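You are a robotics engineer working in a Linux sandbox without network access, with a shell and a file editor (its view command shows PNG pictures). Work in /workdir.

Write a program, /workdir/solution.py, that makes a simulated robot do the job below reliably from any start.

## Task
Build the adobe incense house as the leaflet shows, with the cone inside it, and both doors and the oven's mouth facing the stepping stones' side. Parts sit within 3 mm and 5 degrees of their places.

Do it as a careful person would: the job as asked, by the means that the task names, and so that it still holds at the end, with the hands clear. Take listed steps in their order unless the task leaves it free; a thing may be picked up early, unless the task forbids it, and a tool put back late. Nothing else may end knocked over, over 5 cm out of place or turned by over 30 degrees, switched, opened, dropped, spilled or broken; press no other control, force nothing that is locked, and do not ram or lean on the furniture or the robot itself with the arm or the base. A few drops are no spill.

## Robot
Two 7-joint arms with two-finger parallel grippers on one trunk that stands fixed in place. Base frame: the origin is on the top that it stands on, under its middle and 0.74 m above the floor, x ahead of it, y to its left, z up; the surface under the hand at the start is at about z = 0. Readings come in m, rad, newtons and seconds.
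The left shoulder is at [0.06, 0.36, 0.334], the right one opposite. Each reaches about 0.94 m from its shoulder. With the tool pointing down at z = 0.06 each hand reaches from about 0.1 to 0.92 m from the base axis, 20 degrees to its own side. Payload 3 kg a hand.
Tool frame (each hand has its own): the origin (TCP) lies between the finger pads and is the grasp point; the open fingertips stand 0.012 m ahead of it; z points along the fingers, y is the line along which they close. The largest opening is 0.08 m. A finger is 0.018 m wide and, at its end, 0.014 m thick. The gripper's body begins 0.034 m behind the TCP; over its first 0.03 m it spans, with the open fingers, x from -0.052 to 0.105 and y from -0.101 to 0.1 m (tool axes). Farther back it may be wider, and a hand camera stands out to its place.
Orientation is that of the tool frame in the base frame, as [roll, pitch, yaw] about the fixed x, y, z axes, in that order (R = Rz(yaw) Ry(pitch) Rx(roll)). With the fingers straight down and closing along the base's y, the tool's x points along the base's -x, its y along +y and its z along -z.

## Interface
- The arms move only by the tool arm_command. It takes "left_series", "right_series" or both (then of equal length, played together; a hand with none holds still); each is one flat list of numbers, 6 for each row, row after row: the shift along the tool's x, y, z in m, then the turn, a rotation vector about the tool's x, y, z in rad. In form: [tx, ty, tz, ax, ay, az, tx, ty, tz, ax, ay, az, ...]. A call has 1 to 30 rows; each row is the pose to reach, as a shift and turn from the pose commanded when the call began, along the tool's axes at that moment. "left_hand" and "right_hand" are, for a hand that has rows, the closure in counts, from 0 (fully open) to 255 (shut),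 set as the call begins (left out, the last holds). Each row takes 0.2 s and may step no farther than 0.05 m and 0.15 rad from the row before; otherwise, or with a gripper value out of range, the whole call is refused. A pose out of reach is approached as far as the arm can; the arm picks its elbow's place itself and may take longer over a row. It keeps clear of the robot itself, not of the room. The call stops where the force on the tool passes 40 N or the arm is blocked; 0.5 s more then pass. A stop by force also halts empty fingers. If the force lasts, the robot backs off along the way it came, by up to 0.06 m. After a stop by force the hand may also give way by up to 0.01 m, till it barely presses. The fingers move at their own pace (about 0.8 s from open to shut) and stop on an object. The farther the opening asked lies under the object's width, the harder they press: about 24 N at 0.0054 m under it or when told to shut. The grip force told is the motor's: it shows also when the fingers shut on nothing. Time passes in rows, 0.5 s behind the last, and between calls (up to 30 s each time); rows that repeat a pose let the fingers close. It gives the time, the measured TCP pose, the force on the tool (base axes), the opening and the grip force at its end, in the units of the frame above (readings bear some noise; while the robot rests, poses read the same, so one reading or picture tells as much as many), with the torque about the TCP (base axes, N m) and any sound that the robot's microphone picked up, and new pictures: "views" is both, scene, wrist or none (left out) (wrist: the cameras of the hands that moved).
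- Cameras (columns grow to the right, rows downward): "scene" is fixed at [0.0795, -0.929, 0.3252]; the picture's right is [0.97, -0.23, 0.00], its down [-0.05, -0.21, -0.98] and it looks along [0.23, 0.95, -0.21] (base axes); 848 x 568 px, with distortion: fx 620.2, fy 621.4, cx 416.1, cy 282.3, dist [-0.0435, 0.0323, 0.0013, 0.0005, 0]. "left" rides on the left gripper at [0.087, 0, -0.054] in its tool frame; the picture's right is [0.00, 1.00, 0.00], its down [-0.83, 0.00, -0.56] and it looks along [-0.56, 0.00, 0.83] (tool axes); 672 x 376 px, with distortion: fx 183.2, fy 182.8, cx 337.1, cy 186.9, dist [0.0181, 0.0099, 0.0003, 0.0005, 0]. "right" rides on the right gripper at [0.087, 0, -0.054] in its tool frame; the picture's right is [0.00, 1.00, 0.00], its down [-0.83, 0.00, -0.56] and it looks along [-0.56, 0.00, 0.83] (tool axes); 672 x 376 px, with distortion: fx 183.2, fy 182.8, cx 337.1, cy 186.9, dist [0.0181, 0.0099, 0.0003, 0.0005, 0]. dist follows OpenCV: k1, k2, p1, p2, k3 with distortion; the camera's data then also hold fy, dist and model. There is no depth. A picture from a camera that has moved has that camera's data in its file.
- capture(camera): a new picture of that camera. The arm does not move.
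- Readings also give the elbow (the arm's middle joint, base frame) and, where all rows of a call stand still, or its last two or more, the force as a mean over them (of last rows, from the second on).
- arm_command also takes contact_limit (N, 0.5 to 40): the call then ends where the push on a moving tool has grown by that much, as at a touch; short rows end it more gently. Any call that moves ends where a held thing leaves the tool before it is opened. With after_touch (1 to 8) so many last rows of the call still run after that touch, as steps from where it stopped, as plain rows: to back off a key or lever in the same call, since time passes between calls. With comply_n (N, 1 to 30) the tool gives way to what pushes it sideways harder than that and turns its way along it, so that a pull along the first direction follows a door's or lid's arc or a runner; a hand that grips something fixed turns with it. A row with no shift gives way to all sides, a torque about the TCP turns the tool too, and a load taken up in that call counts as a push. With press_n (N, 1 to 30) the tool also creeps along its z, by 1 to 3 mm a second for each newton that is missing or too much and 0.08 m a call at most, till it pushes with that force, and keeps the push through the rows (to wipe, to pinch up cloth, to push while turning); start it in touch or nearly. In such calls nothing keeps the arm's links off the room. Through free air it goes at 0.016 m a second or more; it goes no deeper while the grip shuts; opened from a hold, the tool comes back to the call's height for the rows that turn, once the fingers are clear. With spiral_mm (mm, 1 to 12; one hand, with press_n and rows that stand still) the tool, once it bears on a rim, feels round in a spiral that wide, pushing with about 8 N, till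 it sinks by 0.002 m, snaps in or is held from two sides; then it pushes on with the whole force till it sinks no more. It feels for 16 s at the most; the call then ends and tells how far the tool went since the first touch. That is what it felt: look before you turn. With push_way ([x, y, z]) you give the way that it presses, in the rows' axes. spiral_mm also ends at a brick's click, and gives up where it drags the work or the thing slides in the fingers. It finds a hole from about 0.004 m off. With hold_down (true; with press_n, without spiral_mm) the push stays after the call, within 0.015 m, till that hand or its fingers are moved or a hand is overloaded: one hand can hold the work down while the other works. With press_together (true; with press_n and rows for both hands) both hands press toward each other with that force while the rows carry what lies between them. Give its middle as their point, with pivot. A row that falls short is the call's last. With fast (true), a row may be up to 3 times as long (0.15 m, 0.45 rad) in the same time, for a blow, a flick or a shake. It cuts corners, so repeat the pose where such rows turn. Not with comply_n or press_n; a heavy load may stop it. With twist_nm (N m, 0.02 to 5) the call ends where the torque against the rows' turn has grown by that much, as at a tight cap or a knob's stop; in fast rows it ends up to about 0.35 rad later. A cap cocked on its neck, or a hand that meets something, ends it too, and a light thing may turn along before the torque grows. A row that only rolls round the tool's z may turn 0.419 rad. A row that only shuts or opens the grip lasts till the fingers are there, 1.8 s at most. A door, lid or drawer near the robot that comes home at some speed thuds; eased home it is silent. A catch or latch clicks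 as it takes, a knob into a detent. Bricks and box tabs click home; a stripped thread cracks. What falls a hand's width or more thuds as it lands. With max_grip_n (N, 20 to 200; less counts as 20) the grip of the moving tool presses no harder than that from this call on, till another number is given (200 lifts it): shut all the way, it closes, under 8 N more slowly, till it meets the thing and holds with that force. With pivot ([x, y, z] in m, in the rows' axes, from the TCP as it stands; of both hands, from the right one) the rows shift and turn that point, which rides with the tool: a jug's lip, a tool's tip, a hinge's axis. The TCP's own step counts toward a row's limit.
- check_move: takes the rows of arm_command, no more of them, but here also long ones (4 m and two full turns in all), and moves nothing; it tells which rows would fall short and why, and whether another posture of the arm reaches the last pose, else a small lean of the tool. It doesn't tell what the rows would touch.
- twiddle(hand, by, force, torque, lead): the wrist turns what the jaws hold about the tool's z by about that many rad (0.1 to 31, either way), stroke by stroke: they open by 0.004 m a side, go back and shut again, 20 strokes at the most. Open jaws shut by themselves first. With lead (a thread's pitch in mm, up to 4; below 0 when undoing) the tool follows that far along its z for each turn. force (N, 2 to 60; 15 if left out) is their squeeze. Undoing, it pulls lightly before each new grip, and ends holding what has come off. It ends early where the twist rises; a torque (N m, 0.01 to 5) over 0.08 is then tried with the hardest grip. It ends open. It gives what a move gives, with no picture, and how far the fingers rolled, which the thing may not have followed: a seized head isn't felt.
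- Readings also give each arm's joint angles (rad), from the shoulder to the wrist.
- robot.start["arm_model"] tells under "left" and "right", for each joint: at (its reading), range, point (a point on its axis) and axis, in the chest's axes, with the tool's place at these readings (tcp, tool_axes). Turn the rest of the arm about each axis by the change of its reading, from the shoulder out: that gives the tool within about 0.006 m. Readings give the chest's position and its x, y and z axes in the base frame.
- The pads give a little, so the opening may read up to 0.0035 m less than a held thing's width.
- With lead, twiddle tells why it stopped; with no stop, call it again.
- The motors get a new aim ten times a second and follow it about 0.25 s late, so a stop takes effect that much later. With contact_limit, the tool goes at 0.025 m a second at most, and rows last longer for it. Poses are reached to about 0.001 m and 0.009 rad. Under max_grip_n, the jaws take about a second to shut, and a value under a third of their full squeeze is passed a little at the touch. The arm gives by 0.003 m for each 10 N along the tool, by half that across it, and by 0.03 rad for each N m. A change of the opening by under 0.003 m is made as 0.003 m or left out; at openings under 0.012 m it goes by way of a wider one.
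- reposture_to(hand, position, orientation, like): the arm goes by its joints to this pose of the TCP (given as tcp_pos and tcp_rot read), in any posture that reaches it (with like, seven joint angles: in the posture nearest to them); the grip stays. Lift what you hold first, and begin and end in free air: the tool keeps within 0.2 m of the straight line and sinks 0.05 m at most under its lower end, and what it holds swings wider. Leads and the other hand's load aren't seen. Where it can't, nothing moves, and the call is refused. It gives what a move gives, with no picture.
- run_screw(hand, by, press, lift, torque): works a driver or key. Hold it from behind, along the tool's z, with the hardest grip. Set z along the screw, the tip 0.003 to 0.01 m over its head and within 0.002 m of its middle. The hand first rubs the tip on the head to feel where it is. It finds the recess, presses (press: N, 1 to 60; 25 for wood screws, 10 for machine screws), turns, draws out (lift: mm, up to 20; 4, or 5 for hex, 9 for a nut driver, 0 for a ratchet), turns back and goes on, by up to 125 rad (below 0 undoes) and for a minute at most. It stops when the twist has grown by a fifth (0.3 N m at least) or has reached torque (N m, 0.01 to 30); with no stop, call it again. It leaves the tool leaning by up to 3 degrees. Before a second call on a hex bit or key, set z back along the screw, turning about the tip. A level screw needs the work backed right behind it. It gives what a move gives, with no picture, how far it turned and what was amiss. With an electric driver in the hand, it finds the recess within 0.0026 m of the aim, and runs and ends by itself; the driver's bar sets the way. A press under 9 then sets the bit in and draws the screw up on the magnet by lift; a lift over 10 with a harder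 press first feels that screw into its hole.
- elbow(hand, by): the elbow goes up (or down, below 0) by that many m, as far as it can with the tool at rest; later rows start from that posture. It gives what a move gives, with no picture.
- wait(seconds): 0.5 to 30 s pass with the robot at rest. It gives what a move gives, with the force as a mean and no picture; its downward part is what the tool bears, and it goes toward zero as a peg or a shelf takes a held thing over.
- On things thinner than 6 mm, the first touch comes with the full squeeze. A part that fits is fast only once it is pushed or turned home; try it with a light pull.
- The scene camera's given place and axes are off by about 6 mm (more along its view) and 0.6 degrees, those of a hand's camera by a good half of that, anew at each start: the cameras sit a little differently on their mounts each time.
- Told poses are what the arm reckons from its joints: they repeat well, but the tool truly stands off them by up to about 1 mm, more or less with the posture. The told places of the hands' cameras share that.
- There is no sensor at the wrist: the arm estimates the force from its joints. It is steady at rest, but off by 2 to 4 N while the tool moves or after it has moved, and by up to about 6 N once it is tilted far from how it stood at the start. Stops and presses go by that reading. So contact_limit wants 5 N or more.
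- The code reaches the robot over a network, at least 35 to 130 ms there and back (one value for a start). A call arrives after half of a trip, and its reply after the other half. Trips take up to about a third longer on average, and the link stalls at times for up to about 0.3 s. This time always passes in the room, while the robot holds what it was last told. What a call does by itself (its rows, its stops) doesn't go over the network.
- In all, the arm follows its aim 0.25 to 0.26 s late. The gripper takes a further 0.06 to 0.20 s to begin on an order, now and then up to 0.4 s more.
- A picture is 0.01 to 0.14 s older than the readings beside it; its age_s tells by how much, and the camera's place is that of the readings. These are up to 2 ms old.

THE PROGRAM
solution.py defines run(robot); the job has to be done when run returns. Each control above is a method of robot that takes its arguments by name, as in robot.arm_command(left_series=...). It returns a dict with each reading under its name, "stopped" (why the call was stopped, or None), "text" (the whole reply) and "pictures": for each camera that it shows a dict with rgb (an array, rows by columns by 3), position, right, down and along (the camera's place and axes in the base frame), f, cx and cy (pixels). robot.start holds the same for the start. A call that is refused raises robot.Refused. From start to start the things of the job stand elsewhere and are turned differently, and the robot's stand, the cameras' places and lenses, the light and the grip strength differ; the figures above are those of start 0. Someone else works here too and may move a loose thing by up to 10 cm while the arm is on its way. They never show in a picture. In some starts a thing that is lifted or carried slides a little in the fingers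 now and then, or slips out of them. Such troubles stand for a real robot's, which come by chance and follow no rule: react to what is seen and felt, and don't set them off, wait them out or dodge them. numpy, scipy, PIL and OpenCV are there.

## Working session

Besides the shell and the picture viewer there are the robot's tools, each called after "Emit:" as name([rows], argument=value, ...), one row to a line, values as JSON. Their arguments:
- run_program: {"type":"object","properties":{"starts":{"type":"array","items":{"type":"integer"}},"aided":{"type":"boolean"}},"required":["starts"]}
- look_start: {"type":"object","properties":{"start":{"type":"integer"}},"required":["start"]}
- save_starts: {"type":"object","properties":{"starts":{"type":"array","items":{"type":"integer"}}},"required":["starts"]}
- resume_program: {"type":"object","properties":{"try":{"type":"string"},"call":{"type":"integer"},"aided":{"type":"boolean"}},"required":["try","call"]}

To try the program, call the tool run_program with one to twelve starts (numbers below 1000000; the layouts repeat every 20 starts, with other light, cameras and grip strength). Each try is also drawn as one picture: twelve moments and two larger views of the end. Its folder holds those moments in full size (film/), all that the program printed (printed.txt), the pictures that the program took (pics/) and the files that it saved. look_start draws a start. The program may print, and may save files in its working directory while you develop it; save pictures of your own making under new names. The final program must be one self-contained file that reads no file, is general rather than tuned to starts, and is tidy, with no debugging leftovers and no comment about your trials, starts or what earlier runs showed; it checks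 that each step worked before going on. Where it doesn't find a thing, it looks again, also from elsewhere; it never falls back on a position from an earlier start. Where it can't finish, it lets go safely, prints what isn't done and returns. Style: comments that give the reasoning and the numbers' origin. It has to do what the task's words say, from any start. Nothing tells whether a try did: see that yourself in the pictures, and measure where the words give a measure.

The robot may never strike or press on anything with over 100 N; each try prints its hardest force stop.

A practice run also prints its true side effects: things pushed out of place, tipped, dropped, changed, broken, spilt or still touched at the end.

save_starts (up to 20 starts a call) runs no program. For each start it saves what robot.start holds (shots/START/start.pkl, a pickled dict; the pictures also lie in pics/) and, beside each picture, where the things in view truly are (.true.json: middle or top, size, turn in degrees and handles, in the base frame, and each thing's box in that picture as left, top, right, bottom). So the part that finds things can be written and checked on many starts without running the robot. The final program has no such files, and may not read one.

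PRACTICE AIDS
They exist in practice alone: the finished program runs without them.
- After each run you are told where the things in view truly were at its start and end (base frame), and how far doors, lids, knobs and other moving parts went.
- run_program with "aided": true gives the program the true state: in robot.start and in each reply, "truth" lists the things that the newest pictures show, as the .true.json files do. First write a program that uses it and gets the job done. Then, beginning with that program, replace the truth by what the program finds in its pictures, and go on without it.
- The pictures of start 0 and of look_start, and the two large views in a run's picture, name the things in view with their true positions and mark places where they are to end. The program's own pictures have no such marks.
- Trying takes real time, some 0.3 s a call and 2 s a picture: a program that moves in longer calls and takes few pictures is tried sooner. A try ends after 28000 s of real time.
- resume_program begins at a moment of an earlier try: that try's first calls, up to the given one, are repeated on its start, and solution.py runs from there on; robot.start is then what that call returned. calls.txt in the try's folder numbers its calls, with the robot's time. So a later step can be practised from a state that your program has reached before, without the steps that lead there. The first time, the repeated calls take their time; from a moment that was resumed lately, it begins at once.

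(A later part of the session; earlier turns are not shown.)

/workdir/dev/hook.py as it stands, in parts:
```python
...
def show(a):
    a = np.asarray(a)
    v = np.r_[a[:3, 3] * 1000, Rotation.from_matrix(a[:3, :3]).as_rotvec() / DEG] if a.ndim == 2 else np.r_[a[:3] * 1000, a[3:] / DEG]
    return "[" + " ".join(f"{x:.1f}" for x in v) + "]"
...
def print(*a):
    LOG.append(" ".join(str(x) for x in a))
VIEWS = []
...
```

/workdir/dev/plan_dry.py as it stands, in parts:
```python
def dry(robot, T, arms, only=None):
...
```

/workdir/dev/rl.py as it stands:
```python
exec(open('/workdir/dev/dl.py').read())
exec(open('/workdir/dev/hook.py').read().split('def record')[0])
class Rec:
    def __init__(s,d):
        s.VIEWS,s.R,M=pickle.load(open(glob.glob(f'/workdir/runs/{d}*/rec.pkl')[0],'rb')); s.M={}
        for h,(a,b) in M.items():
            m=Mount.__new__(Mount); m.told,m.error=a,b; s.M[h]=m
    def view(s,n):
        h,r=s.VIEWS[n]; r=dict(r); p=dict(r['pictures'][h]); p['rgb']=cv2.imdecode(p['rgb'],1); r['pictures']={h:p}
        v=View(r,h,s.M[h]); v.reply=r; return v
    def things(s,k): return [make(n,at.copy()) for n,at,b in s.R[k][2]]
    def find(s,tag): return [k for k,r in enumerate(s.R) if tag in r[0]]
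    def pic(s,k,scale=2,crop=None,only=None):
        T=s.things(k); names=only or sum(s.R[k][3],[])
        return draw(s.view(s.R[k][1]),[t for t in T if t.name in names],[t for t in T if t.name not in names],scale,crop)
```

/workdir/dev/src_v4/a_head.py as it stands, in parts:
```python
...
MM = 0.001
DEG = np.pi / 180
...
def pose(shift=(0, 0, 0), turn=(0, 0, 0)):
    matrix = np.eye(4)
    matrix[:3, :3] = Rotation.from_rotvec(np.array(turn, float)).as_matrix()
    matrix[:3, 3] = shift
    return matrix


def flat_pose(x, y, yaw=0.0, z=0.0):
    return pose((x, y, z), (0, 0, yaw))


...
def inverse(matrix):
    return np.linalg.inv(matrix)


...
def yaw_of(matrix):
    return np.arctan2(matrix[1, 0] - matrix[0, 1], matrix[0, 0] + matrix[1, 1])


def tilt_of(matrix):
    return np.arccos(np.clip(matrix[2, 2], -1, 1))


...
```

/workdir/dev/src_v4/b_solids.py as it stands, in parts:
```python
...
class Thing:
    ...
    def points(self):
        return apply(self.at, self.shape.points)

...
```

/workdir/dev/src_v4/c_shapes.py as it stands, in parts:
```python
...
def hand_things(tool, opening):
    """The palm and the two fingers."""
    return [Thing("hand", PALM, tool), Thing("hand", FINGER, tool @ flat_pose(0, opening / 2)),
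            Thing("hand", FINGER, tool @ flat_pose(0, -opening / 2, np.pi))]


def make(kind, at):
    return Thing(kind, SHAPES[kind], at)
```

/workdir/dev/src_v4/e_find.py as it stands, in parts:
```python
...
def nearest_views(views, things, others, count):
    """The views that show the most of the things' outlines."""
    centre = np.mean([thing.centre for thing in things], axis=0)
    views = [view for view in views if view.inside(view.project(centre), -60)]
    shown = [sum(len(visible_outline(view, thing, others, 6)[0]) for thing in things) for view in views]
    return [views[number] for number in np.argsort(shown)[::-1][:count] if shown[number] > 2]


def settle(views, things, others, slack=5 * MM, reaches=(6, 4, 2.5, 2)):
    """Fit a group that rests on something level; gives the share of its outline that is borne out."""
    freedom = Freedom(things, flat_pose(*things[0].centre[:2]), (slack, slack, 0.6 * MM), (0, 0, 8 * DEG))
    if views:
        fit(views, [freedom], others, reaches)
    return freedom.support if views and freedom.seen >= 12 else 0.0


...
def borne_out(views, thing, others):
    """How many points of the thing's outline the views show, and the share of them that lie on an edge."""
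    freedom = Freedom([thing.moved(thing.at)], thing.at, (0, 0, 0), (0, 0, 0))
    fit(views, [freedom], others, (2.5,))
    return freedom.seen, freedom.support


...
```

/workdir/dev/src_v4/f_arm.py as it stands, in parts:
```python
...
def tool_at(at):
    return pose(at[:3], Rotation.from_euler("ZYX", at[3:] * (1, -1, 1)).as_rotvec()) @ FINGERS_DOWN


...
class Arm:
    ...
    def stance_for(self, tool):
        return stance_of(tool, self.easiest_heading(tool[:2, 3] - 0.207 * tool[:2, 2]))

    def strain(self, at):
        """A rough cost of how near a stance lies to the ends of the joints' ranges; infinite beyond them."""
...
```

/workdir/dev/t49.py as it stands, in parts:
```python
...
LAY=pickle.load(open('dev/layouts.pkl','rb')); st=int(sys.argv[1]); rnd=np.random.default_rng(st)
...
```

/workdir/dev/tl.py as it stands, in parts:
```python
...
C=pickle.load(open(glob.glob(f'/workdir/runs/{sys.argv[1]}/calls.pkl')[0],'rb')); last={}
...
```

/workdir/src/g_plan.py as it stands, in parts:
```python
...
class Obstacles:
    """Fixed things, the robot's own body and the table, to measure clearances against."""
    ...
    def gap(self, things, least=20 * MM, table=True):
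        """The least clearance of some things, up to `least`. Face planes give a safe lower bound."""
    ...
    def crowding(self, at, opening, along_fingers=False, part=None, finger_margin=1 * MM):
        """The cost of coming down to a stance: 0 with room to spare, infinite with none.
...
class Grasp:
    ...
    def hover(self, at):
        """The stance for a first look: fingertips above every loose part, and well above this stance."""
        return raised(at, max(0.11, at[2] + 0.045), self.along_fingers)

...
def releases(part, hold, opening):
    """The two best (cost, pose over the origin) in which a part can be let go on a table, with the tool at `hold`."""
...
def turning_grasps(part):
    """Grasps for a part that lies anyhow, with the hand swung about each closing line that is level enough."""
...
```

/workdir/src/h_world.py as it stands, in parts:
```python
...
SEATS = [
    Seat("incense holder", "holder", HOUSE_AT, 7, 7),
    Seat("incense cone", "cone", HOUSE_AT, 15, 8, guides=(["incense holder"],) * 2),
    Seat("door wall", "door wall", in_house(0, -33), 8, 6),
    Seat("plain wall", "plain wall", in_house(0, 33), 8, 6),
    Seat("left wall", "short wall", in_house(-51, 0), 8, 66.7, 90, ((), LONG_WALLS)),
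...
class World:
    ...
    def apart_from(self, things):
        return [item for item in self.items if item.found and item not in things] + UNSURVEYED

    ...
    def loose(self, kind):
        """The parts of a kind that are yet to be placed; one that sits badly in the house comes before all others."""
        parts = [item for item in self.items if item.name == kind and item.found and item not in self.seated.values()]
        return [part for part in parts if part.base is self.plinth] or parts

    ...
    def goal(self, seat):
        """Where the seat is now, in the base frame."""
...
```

```bash
cd /workdir && awk '/== chimney/{f=1} f{print NR": "$0}' runs/022_start80/log.txt | grep -v "look plan\|posture\|trim\|newest" | head -130 | cut -c1-200
```

```text
405: == chimney pot 1008.3
406:   plan chimney right cost 0.2 [131.2 103.4 19.6 105.0 -0.0 0.0] [286.1 -9.2 90.1 103.2 0.2 -0.5] 7 4 0.18
407:      measure chimney #109 | chimney 46 0.89 [0.1 0.6 -0.1 0.0 -0.0 -0.0]
409:      measure chimney #110 | chimney 91 0.92 [0.1 -0.4 0.2 0.0 -0.0 0.0]
411:      feel [0.2 0.1 -0.2 0.2 0.0 0.1] False [1.8, 0.3, 0.4] 0.0425
412:      measure chimney #111 | chimney 167 0.92 [0.2 -0.0 0.2 0.0 -0.0 -0.0]
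415:    grip chimney 0.0198 29.9 [1.8, 0.3, 0.4]
416:      held 0.96 [-0.1 0.1 -0.1 0.0 -0.1 -0.0]
417:      track #113 0.59 0.02 0.17 0.10 0.12 0.38 MOVED [3.3 -0.0 12.6 0.0 5.3 0.0]
418:      house #113 | plinth 473 0.93 [-0.1 0.5 -0.0 0.1 -0.1 -0.0]
419:      guides  | roof 21 1.00 [-0.0 -0.2 0.0 0.0 -0.0 -0.1]
420:      track #114 0.96 0.49 0.47 0.50 0.27 0.96 MOVED [0.6 0.0 2.6 -0.0 -7.0 0.0]
421:      house #114 | plinth 452 0.95 [0.1 0.2 0.2 -0.0 -0.1 0.0]
422:      guides  | roof 22 0.91 [-0.0 -0.1 0.0 0.0 -0.0 -0.0]
423:      track #115 0.96 0.96 
424:      house #115 | plinth 471 0.95 [-0.1 -0.2 -0.2 -0.0 -0.0 -0.0]
425:      guides  | roof 23 1.00 [-0.0 -0.1 -0.0 0.0 -0.0 0.0]
426:      feel [0.3 -0.0 0.2 -0.2 0.1 -0.2] False [0.3, -0.2, 0.5] 0.0191
427:      track #116 1.00 1.00 
428:      house #116 | plinth 471 0.91 [-0.2 0.2 0.2 -0.0 0.0 0.1]
429:      guides  | roof 13 1.00 [-0.0 0.0 -0.0 0.0 0.0 0.0]
431:       call 674 arm_command stopped in row 15 (right hand): the force on the tool changed by as much as was asked; the commanded pose now lies on the row's line, as far along as the tool got []
432:      feel [-0.2 0.6 4.2 -0.1 0.1 -0.2] True [0.9, -2.1, 1.5] 0.0191
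433:    lowered chimney pot: 2.7 mm left (0, 0) 0.0
434:      track #117 1.00 1.00 
435:      house #117 | plinth 473 0.94 [0.2 -0.3 -0.2 0.0 -0.0 -0.0]
437:       call 681 arm_command stopped in row 6 (right hand): the force on the tool changed by as much as was asked; the commanded pose now lies on the row's line, as far along as the tool got []
438:      feel [0.6 -0.4 4.3 -0.2 -0.1 0.3] True [1.0, 0.1, 2.7] 0.0191
439:    lowered chimney pot: 2.8 mm left (0, 0) 0.0
440:      track #118 0.98 0.98 
441:      house #118 | plinth 467 0.92 [-0.0 0.2 0.1 0.0 -0.0 0.0]
443:       call 688 arm_command stopped in row 8 (right hand): the force on the tool changed by as much as was asked; the commanded pose now lies on the row's line, as far along as the tool got []
444:      feel [0.3 0.4 4.3 0.3 0.4 0.1] True [1.4, -0.9, 2.3] 0.0191
445:    lowered chimney pot: 2.8 mm left (-0.8, 0) 0.0
446:      track #119 1.00 1.00 
447:      house #119 | plinth 475 0.93 [-0.2 -0.1 -0.1 0.0 0.0 -0.1]
449:       call 695 arm_command stopped in row 7 (right hand): the force on the tool changed by as much as was asked; the commanded pose now lies on the row's line, as far along as the tool got []
450:      feel [0.2 0.1 4.6 -0.2 -0.1 0.2] True [1.0, -0.3, 0.0] 0.0191
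451:    lowered chimney pot: 3.1 mm left (0.8, 0) 0.0
452:      track #120 1.00 1.00 
453:      house #120 | plinth 473 0.93 [0.1 0.1 0.4 -0.1 0.1 0.0]
455:       call 700 arm_command stopped in row 8 (right hand): the force on the tool changed by as much as was asked; the commanded pose now lies on the row's line, as far along as the tool got []
456:      feel [0.2 0.6 3.9 -0.2 -0.1 0.2] True [1.7, -1.4, 0.7] 0.0191
457:    lowered chimney pot: 2.4 mm left (0, 0.8) 0.0
458:      track #121 1.00 1.00 
459:      house #121 | plinth 471 0.94 [0.3 0.0 -0.2 0.1 -0.1 0.0]
461:       call 707 arm_command stopped in row 7 (right hand): the force on the tool changed by as much as was asked; the commanded pose now lies on the row's line, as far along as the tool got []
462:      feel [0.3 -0.4 4.0 0.1 0.2 -0.2] True [-0.8, 0.5, 1.1] 0.0191
463:    lowered chimney pot: 2.5 mm left (0, -0.8) 0.0
464:      track #122 1.00 1.00 
465:      house #122 | plinth 471 0.94 [-0.6 -0.3 -0.3 -0.0 -0.0 -0.1]
467:       call 714 arm_command stopped in row 7 (right hand): the force on the tool changed by as much as was asked; the commanded pose now lies on the row's line, as far along as the tool got []
468:      feel [0.3 0.5 4.4 -0.2 -0.0 0.1] True [2.6, 1.5, 2.5] 0.0191
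469:    lowered chimney pot: 2.9 mm left (-1.6, 0) 0.0
470:      track #123 1.00 1.00 
471:      house #123 | plinth 473 0.94 [0.2 0.4 0.1 0.0 0.1 0.0]
473:       call 721 arm_command stopped in row 6 (right hand): the force on the tool changed by as much as was asked; the commanded pose now lies on the row's line, as far along as the tool got []
474:      feel [0.2 0.5 4.3 0.2 0.0 0.3] True [1.3, -0.3, 2.7] 0.0191
475:    lowered chimney pot: 2.8 mm left (1.6, 0) 0.0
476: Looking again: the chimney pot does not go in.
477: == chimney pot 1140.7
480:      shown door wall 174 0.93
481:      shown plain wall 134 0.81
482:      shown short wall 42 0.67
483:      shown short wall 89 0.49
484:   has left its base: short wall
485:      shown beam 50 0.96
486:      shown beam 40 0.75
487:      shown beam 47 0.85
488:      shown roof 68 0.37
489:   has left its base: roof
490:      shown room 153 0.56
491:   has left its base: room
492:      shown holder 0 0.00
493:      shown cone 0 0.00
501:      shown door wall 387 0.83
502:      shown plain wall 386 0.98
503:      shown short wall 112 0.23
504:   confirm short wall 119 0.96 [-0.3 -0.8 -0.9 -0.2 0.1 0.2]
505:   registered short wall [282.5 -34.8 7.5 0.0 -0.0 -1.5] plinth True
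506:   confirm short wall 234 0.85 [-0.5 2.8 3.5 -2.5 0.4 -0.4]
507:   registered short wall [284.8 70.1 7.7 -0.0 -0.0 -2.0] plinth False
508:      shown beam 93 0.87
509:      shown beam 113 0.58
510:   confirm beam 135 0.93 [0.5 8.0 -0.7 0.7 -0.1 -1.4]
511:   registered beam [281.0 -8.5 54.7 0.0 0.0 -2.8] plinth True
512:      shown beam 109 0.71
513:   confirm roof 234 0.87 [-1.2 4.6 2.4 0.3 0.5 -0.3]
514:   registered roof [282.3 20.6 65.3 0.0 0.0 -91.8] plinth False
515:   confirm room 560 0.93 [-1.8 6.5 5.4 0.2 1.0 -0.7]
516:   registered room [282.9 38.2 72.0 -0.0 0.0 -92.6] plinth False
517:      shown cactus 197 0.93
518:      shown holder 0 0.00
519:      shown cone 0 0.00
520: == left wall 1235.4
521:       call 780 arm_command stopped in row 13 (right hand): the held thing left the tool; the commanded pose is now the measured one [('heard', 'thud')]
522: Looking again: the right arm stopped: stopped in row 13 (right hand): the held thing left the tool; the commanded pose is now the measured one.
523: == left wall 1249.7
524: The chimney has slipped out of the fingers.
528:   search chimney 0.54 [315.2 -467.7 -0.1 -0.0 0.0 0.4]
529:      shown door wall 273 0.89
530:      shown plain wall 185 0.86
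531:      shown short wall 95 0.95
532:      shown short wall 79 0.94
533:      shown beam 67 0.85
534:      shown beam 58 0.95
535:      shown beam 66 0.86
536:      shown roof 105 0.97
537:      shown room 213 0.87
538:      shown holder 0 0.00
539:      shown cone 0 0.00
540:      spot chimney 0.86 0.316 -0.464
548:      alikes chimney 142/0.91/67 141/0.89/67 140/0.90/66 137/0.93/115 15/0.48/123 12/0.49/89 10/0.47/87 9/0.51/86
549:   identify [316.0 -464.0 0.0 0.0 0.0 0.0] | chimney 142 0.91 [315.0 -453.2 10.3 54.4 -48.6 77.1]
550:   registered chimney [315.0 -453.2 9.2 66.7 1.3 2.0] None False
551: == left wall 1365.8
552:   plan room right cost 3.8 [283.2 38.0 96.4 177.5 0.0 -0.0] [200.0 180.0 24.5 178.3 0.0 0.0] 7 4 0.18
553:      measure room #154 | room 75 0.96 [-0.6 0.4 -0.0 0.0 -0.0 -0.2]
555:      measure room #155 | room 149 0.97 [0.4 -0.2 0.3 -0.0 0.0 0.4]
557:      feel [0.8 -0.7 -0.2 -0.0 -0.1 0.2] False [0.3, 0.6, 0.4] 0.0619
558:      measure room #156 | room 244 0.93 [0.0 -0.1 0.3 -0.0 0.0 -0.2]
561:    grip room 0.0418 29.8 [1.3, -0.2, 0.4]
562:      held 0.98 [-0.0 -0.0 0.1 0.0 0.0 -0.0]
563:      track #158 1.00 1.00 
564:      feel [-0.4 -0.1 0.2 -0.2 -0.0 0.2] False [2.0, -0.3, 1.4] 0.0418
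565:      track #159 0.99 0.99 
566:       call 887 arm_command stopped in row 15 (right hand): the force on the tool changed by as much as was asked; the commanded pose now lies on the row's line, as far along as the tool got []
567:      feel [-0.1 0.2 4.6 0.3 -0.1 0.1] True [0.7, -0.6, 1.0] 0.0418
568:      measure room #160 | room 77 1.00 [-0.9 0.1 0.1 0.0 0.0 -0.1]
571: == left wall 1445.2
```

```bash
cd /workdir && export OMP_NUM_THREADS=1 && cat > dev/t50.py <<'E'
exec(open('/workdir/dev/rl.py').read())
r=Rec(sys.argv[1])
for k,x in enumerate(r.R):
    if x[0] in('house','seated'):
        T={n:a for n,a,b in x[2]}; p=T['plinth']; print(x[0],x[1],r.VIEWS[x[1]][0],show(pose(p[:3,3])@inverse(flat_pose(0,0,yaw_of(p)))@pose(turn=Rotation.from_matrix(p[:3,:3]).as_rotvec())),round(yaw_of(p)/DEG,2))
E
python3 dev/t50.py 022_start80 | awk 'NR%3==0' | tail -28; cat dev/tl.py; python3 dev/tl.py 022_start80 plinth | head -5
```

```text
house 30 right [268.7 -18.3 0.1 0.2 0.1 0.0] -91.9
house 35 left [268.1 -18.7 0.2 -0.1 -0.0 0.0] -91.87
house 41 right [268.5 -18.7 0.2 0.0 -0.1 -0.0] -91.85
seated 43 right [268.3 -18.6 0.3 0.1 -0.0 -0.0] -91.88
house 50 right [268.5 -18.6 0.1 -0.0 0.0 -0.0] -91.88
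house 56 right [267.9 -18.5 -0.1 -0.1 -0.0 0.0] -91.8
house 59 right [268.1 -19.0 0.1 -0.1 -0.1 -0.0] -91.84
house 65 right [268.2 -18.5 -0.1 -0.1 -0.2 -0.0] -91.73
house 68 right [268.1 -18.9 0.4 -0.0 0.1 -0.0] -91.76
house 73 left [268.5 -18.9 0.2 0.4 0.0 -0.0] -91.96
house 78 left [268.2 -18.8 0.2 0.3 0.0 -0.0] -91.9
seated 80 left [268.1 -19.1 0.3 0.2 -0.0 -0.0] -91.79
house 86 left [268.0 -18.8 -0.1 0.3 0.1 -0.0] -91.84
house 99 right [268.4 -18.4 0.3 0.5 0.2 -0.0] -91.87
house 105 left [267.9 -18.9 -0.1 0.4 0.1 -0.0] -91.77
house 108 left [267.9 -18.7 0.5 0.4 0.3 -0.0] -91.79
house 114 right [268.6 -18.6 0.6 0.4 0.2 -0.0] -91.81
house 117 right [268.3 -18.5 0.5 0.4 0.2 -0.0] -91.76
house 120 right [268.5 -18.5 0.8 0.4 0.3 -0.0] -91.79
house 123 right [268.7 -18.3 0.5 0.4 0.3 0.0] -91.8
house 192 left [268.3 -19.3 0.1 0.4 0.1 -0.0] -91.79
house 198 right [268.4 -18.4 0.2 0.5 0.1 -0.0] -91.83
import pickle,sys,glob,numpy as np
C=pickle.load(open(glob.glob(f'/workdir/runs/{sys.argv[1]}/calls.pkl')[0],'rb')); last={}
for i,c in enumerate(C):
    for t in c[3].get('truth',[]) if isinstance(c[3].get('truth'),list) else c[3].get('truth',{}).get('things',[]):
        if any(n in t['name'] for n in sys.argv[2:]):
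            k=(t['name'],tuple(t['centre']),t['yaw'],t.get('tilt'))
            if k not in last: last[k]=1; print(i+1,'line',c[1],c[0],*k)
1 line 0 arm_command clay yard plinth (0.269, -0.019, 0.007) -92.0 0
150 line 75 arm_command clay yard plinth (0.268, -0.019, 0.007) -92.0 0
```

```bash
cd /workdir && export OMP_NUM_THREADS=1 && cat > dev/t51.py <<'E'
exec(open('/workdir/dev/rl.py').read())
r=Rec('022_start80'); k=[k for k,x in enumerate(r.R) if x[1]==123][-1]
for vs in (range(124,130),range(130,136)):
  V=[r.view(n) for n in vs]
  for lev in (0,1):
    for reaches in ((6,4,2.5,2),(2.5,2)):
        T=[(make(n,a.copy()),b) for n,a,b in r.R[k][2]]; G=[t for t,b in T if t.name=='plinth']+[t for t,b in T if b=='plinth']; O=[t for t,b in T if t not in G]
        if lev:
            a=G[0].at; ch=flat_pose(*a[:2,3],yaw_of(a))@inverse(a)
            for t in G: t.at=ch@t.at
        s=settle(nearest_views(V,G,O,5),G,O,reaches=reaches)
        print(lev,reaches,f'{s:.2f}',show(G[0].at),*[f"{t.name[:5]} {borne_out(nearest_views(V,[t],[u for u in G+O if u is not t],5),t,[u for u in G+O if u is not t])[1]:.2f}" for t in G[3:]])
E
python3 dev/t51.py
```

```text
0 (6, 4, 2.5, 2) 0.84 [268.0 -19.1 0.7 0.6 -0.1 -91.7] short 0.81 short 0.49 beam 0.96 beam 0.75 beam 0.85 roof 0.55 room 0.56 holde 0.00 cone 0.00
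0 (2.5, 2) 0.85 [268.0 -19.1 0.6 0.6 -0.1 -91.8] short 0.81 short 0.46 beam 0.96 beam 0.75 beam 0.85 roof 0.55 room 0.55 holde 0.00 cone 0.00
1 (6, 4, 2.5, 2) 0.86 [267.8 -19.3 0.2 0.0 -0.0 -91.7] short 0.94 short 0.55 beam 0.96 beam 0.81 beam 0.85 roof 0.51 room 0.60 holde 0.00 cone 0.00
1 (2.5, 2) 0.86 [267.8 -19.3 0.2 0.0 -0.0 -91.8] short 0.97 short 0.55 beam 0.96 beam 0.81 beam 0.83 roof 0.49 room 0.58 holde 0.00 cone 0.00
0 (6, 4, 2.5, 2) 0.75 [268.2 -18.8 0.8 0.6 -0.1 -91.8] short 0.15 short 0.44 beam 0.87 beam 0.59 beam 0.69 roof 0.58 room 0.60 holde 0.00 cone 0.00
0 (2.5, 2) 0.75 [268.2 -18.7 0.8 0.6 -0.1 -91.8] short 0.15 short 0.44 beam 0.87 beam 0.60 beam 0.68 roof 0.60 room 0.60 holde 0.00 cone 0.00
1 (6, 4, 2.5, 2) 0.74 [267.8 -18.9 0.5 0.0 0.0 -91.8] short 0.42 short 0.43 beam 0.92 beam 0.59 beam 0.63 roof 0.63 room 0.53 holde 0.00 cone 0.00
1 (2.5, 2) 0.74 [267.9 -18.8 0.4 0.0 -0.0 -91.8] short 0.68 short 0.41 beam 0.93 beam 0.60 beam 0.60 roof 0.61 room 0.53 holde 0.00 cone 0.00
```

```bash
cd /workdir && export OMP_NUM_THREADS=1 && grep "seated " runs/022_start80/log.txt | grep -v "#" | head -14; cat > dev/t52.py <<'E'
exec(open('/workdir/dev/rl.py').read())
r=Rec('022_start80'); k=[k for k,x in enumerate(r.R) if x[1]==123][-1]
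for n,a,b in r.R[k][2]:
    if b=='plinth': print(n, show(pose(make(n,a).centre)), round(tilt_of(a)/DEG,2), round(yaw_of(a)/DEG,1))
t=r.view(131).reply.get('truth') or r.view(123).reply.get('truth')
for x in (t if isinstance(t,list) else t['things']): print(x['name'],x['centre'],x['yaw'],x.get('tilt'))
E
python3 dev/t52.py
```

```text
   seated incense holder: 0.15 [-0.1 0.4 -0.0 -0.3 -0.3 -0.2]
   seated incense cone: 0.05 [0.1 -0.1 0.1 0.0 -0.1 90.1]
   seated door wall: 0.19 [-0.1 0.2 0.2 -0.5 -0.4 -0.0]
   seated plain wall: 0.20 [-0.4 0.3 -0.2 0.2 -0.2 -0.3]
   seated left wall: 0.16 [0.1 0.3 -0.0 0.8 -0.2 0.2]
   seated right wall: 0.45 [1.4 -0.2 -0.0 0.0 -0.1 0.1]
   seated left beam: 0.45 [-0.6 1.2 -0.1 -0.0 0.7 -0.3]
   seated right beam: 0.36 [-1.1 0.4 -0.0 0.1 0.6 0.3]
   seated middle beam: 0.34 [-0.2 0.9 0.4 -0.1 0.7 -0.2]
   seated flat roof: 0.27 [-0.5 0.4 0.4 -0.1 0.1 0.3]
   seated upper room: 0.42 [-1.1 -0.6 -0.0 -0.6 -0.3 -0.1]
   seated flat roof: 0.47 [0.3 1.3 0.2 -0.5 -0.1 0.5]
   seated upper room: 0.69 [-1.0 1.5 0.2 -0.9 0.1 -0.3]
door wall [250.5 18.9 41.3 0.0 0.0 0.0] 0.28 -92.0
plain wall [317.4 16.7 41.2 0.0 0.0 0.0] 0.5 -91.7
short wall [283.3 -34.5 41.9 0.0 0.0 0.0] 0.61 -1.7
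short wall [285.2 67.9 42.3 0.0 0.0 0.0] 1.19 -1.6
beam [283.3 17.9 60.2 0.0 0.0 0.0] 0.38 -2.0
beam [281.6 -8.6 59.6 0.0 0.0 0.0] 0.39 -1.5
beam [283.7 44.2 59.8 0.0 0.0 0.0] 0.39 -2.1
roof [283.3 18.5 75.4 0.0 0.0 0.0] 0.34 -91.5
room [282.9 36.0 87.5 0.0 0.0 0.0] 0.17 -91.8
holder [284.0 17.3 15.6 0.0 0.0 0.0] 0.15 -92.0
cone [283.5 17.0 31.9 0.0 0.0 0.0] 0.58 -1.7
clay yard plinth [0.268, -0.019, 0.007] -92.0 0
door wall [0.251, 0.018, 0.041] -92.0 0
plain wall [0.317, 0.016, 0.041] -92.0 0
short wall [0.283, -0.035, 0.041] -2.0 0
short wall [0.285, 0.069, 0.041] -2.0 3
roof beam [0.283, 0.043, 0.059] -1.0 0
roof beam [0.281, -0.009, 0.059] -3.0 0
roof beam [0.283, 0.018, 0.059] -2.0 0
flat roof [0.283, 0.021, 0.074] -92.0 0
upper room [0.283, 0.038, 0.087] -92.0 0
chimney pot [0.44, -0.72, 0.336] 3.0 1
incense holder [0.284, 0.017, 0.015] 109.0 0
incense cone [0.283, 0.017, 0.031] 118.0 0
dome oven [0.392, -0.132, 0.02] -114.0 0
clay cactus [0.411, 0.053, 0.034] 150.0 0
slotted drying block [0.348, 0.193, 0.008] -81.0 0
```

```bash
cd /workdir && for s in 82 71 76; do echo "--- $s"; grep -n "registered\|Looking again\|  plan \|check:" runs/022_start$s/log.txt | awk '/does not go in|longer|met some/{f=1} f' | head -12 | cut -c1-200; done; cat dev/plan_dry.py; sed -n 1,30p dev/t17.py
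```

```text
--- 82
199:Looking again: the left wall does not go in.
225:  registered holder [224.6 -96.1 7.1 -0.0 -0.0 -61.4] plinth True
228:  registered cone [224.4 -96.1 13.9 -0.0 0.0 -1.7] plinth True
231:  registered door wall [192.3 -94.7 19.7 68.2 -70.9 -70.9] plinth False
249:  registered short wall [400.2 259.7 0.0 -0.0 -0.0 -31.5] None False
251:Looking again: no arm can take the door wall where it stands.
264:Looking again: no arm can take the door wall where it stands.
277:Looking again: no arm can take the door wall where it stands.
290:Looking again: no arm can take the door wall where it stands.
303:Looking again: no arm can take the door wall where it stands.
316:Looking again: no arm can take the door wall where it stands.
329:Looking again: no arm can take the door wall where it stands.
--- 71
--- 76
207:Looking again: the left wall does not go in.
233:  registered door wall [210.9 -42.5 19.5 90.0 -0.8 -0.8] plinth False
251:  registered short wall [440.1 439.5 0.0 -0.0 -0.0 88.7] None False
253:Looking again: no arm can take the door wall where it stands.
266:Looking again: no arm can take the door wall where it stands.
279:Looking again: no arm can take the door wall where it stands.
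292:Looking again: no arm can take the door wall where it stands.
305:Looking again: no arm can take the door wall where it stands.
318:Looking again: no arm can take the door wall where it stands.
331:Looking again: no arm can take the door wall where it stands.
344:Looking again: no arm can take the door wall where it stands.

def dry(robot, T, arms, only=None):
    w = World(); S = scene(T)
    for it in w.items:
        m = [t for t in S if t.name == it.name]
        if m: it.at = m[0].at; it.found = True; S.remove(m[0])
    w.is_bare = lambda views, part, at: at[1] > -0.27
    if only: return w
    def stage(parts, seat):
        goals = w.free_spots(parts[0]); p = plan_transfer(arms, parts, goals, w)
        if p:
            o = min(Placing(goals, Obstacles(w.apart_from([p[0]]))).options(p[1], p[0], p[2], p[2].tool), key=lambda o: o[0]); p[0].at = o[1]
        return p
    for seat in SEATS:
        parts = w.loose(seat.kind); t0 = time.time()
        if not parts: print("  missing", seat.kind); w.seated[seat.name] = make(seat.kind, w.goal(seat)); continue
        p = plan_transfer(arms, parts, w.goals(seat), w, True)
        if not p:
            print("  NO DIRECT PLAN", seat.name, round(time.time() - t0))
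            p = stage(parts, seat)
            if not p: print("  NO PLAN AT ALL", seat.name, len(pick_options(arms, parts[0], Obstacles(w.apart_from(parts[:1])))))
            else:
                p = plan_transfer(arms, parts, w.goals(seat), w, True)
                if not p: print("  NO SECOND PLAN", seat.name)
        part = p[0] if p else parts[0]
        part.at = w.goal(seat); part.base = w.plinth; w.seated[seat.name] = part
exec(open('/workdir/dev/dl.py').read())
exec(open('/workdir/dev/hook.py').read().split('def record')[0])
exec(open('/workdir/dev/plan_dry.py').read())
class R:
    class Refused(Exception): pass
    def check_move(s,**k): return {}
LAY=pickle.load(open('dev/layouts.pkl','rb'))
for st in map(int,sys.argv[1:]):
    r=R(); r.start=pickle.load(open(f'shots/{st}/start.pkl','rb')); arms=[Arm(r,h) for h in SIDE]
    for a in arms:
        t=tool_at(a.home); a.reply=dict(a.reply); a.reply[a.hand+'_tcp_pos']=t[:3,3]; a.reply[a.hand+'_tcp_rot']=Rotation.from_matrix(t[:3,:3]).as_euler('xyz')
    print('==',st); t0=time.time(); dry(r,LAY[st],arms); print(round(time.time()-t0),'s',flush=True)
```

```bash
cd /workdir && export OMP_NUM_THREADS=1 && grep -n "Looking\|registered\|== " runs/022_start71/log.txt | head -30 | cut -c1-160; cat > dev/t53.py <<'E'
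exec(open('/workdir/dev/t49.py').read().split('CASES=')[0])
w=dry(r,LAY[st],arms,True)
for seat in SEATS[:4]:
    part=w.loose(seat.kind)[0]; part.at=w.goal(seat); part.base=w.plinth; w.seated[seat.name]=part
part=w.seated.pop('door wall'); v=np.array(eval(sys.argv[2])); part.at=pose(v[:3]*MM,v[3:]*DEG)
print('rel',show(inverse(w.plinth.at)@part.at), 'low',part.points[:,2].min())
ob=Obstacles(w.apart_from([part])); import collections; C=collections.Counter()
for g in turning_grasps(part):
    S=[(a,a.stance_for(part.at@g.tool)) for a in arms]
    if min(max(a.strain(at),a.strain(g.hover(at))) for a,at in S)==np.inf: C[g.width,'strain']+=1; continue
    at=S[0][1]
    if ob.crowding(at,g.wide,True,part)==np.inf:
        palm,*f=hand_things(tool_at(at),g.wide); C[g.width,'crowd',round(ob.gap(f)*1000)if ob.gap(f)>-0.003 else -9]+=1; continue
    rel=releases(part,g.tool,g.loose); C[g.width,'ok' if rel else 'norelease', round(rel[0][0]/30) if rel else 0]+=1
for k in sorted(C,key=str): print(k,C[k])
E
python3 dev/t53.py 2 "[192.3,-94.7,19.7,68.2,-70.9,-70.9]"; python3 dev/t53.py 16 "[210.9,-42.5,19.5,90,-0.8,-0.8]"; python3 dev/tl.py 022_start82 "door wall" | tail -2
```

```text
27:== incense holder 125.5
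52:== incense cone 217.2
78:== door wall 285.3
104:== plain wall 347.6
129:== left wall 407.2
177:== left wall 494.1
217:== left wall 570.9
258:== left wall 643.3
303:Looking again: the plinth is not where it was seen.
304:== left wall 715.4
328:  registered door wall [226.5 -21.8 7.6 -0.0 0.0 -175.4] plinth True
337:  registered plain wall [231.0 -85.7 30.2 -4.8 148.4 -98.0] None False
338:== plain wall 812.5
347:== plain wall 868.3
348:Looking again: no arm can take the plain wall where it stands.
349:== plain wall 868.3
360:== plain wall 948.5
361:Looking again: no arm can take the plain wall where it stands.
362:== plain wall 948.5
372:== plain wall 1031.2
373:Looking again: no arm can take the plain wall where it stands.
374:== plain wall 1031.2
384:== plain wall 1114.2
385:Looking again: no arm can take the plain wall where it stands.
386:== plain wall 1114.2
396:== plain wall 1194.6
397:Looking again: no arm can take the plain wall where it stands.
398:== plain wall 1194.6
408:== plain wall 1273.6
409:Looking again: no arm can take the plain wall where it stands.
rel [-34.7 -18.9 19.7 90.0 -0.2 -0.1] low 0.013692749900401622
(0.060700000000000004, 'crowd', -1) 26
(0.060700000000000004, 'crowd', -2) 16
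(0.060700000000000004, 'crowd', -3) 4
(0.060700000000000004, 'crowd', -9) 120
(0.060700000000000004, 'crowd', 0) 28
(0.060700000000000004, 'crowd', 1) 8
(0.060700000000000004, 'crowd', 2) 42
(0.060700000000000004, 'crowd', 3) 8
(0.060700000000000004, 'strain') 12
(0.06670000000000001, 'crowd', -1) 4
(0.06670000000000001, 'crowd', -2) 21
(0.06670000000000001, 'crowd', -3) 6
(0.06670000000000001, 'crowd', -9) 221
(0.06670000000000001, 'crowd', 0) 2
(0.06670000000000001, 'crowd', 1) 2
(0.06670000000000001, 'strain') 8
rel [-35.8 -17.1 19.5 90.0 -0.0 -0.0] low 0.013498110110532018
(0.060700000000000004, 'crowd', -1) 40
(0.060700000000000004, 'crowd', -2) 8
(0.060700000000000004, 'crowd', -3) 8
(0.060700000000000004, 'crowd', -9) 132
(0.060700000000000004, 'crowd', 0) 16
(0.060700000000000004, 'crowd', 1) 8
(0.060700000000000004, 'crowd', 2) 44
(0.060700000000000004, 'crowd', 3) 8
(0.06670000000000001, 'crowd', -1) 2
(0.06670000000000001, 'crowd', -2) 8
(0.06670000000000001, 'crowd', -3) 2
(0.06670000000000001, 'crowd', -9) 252
280 line 166 arm_command door wall (0.19, -0.094, 0.041) -91.0 3
283 line 170 arm_command door wall (0.16, -0.092, 0.019) -92.0 90
```

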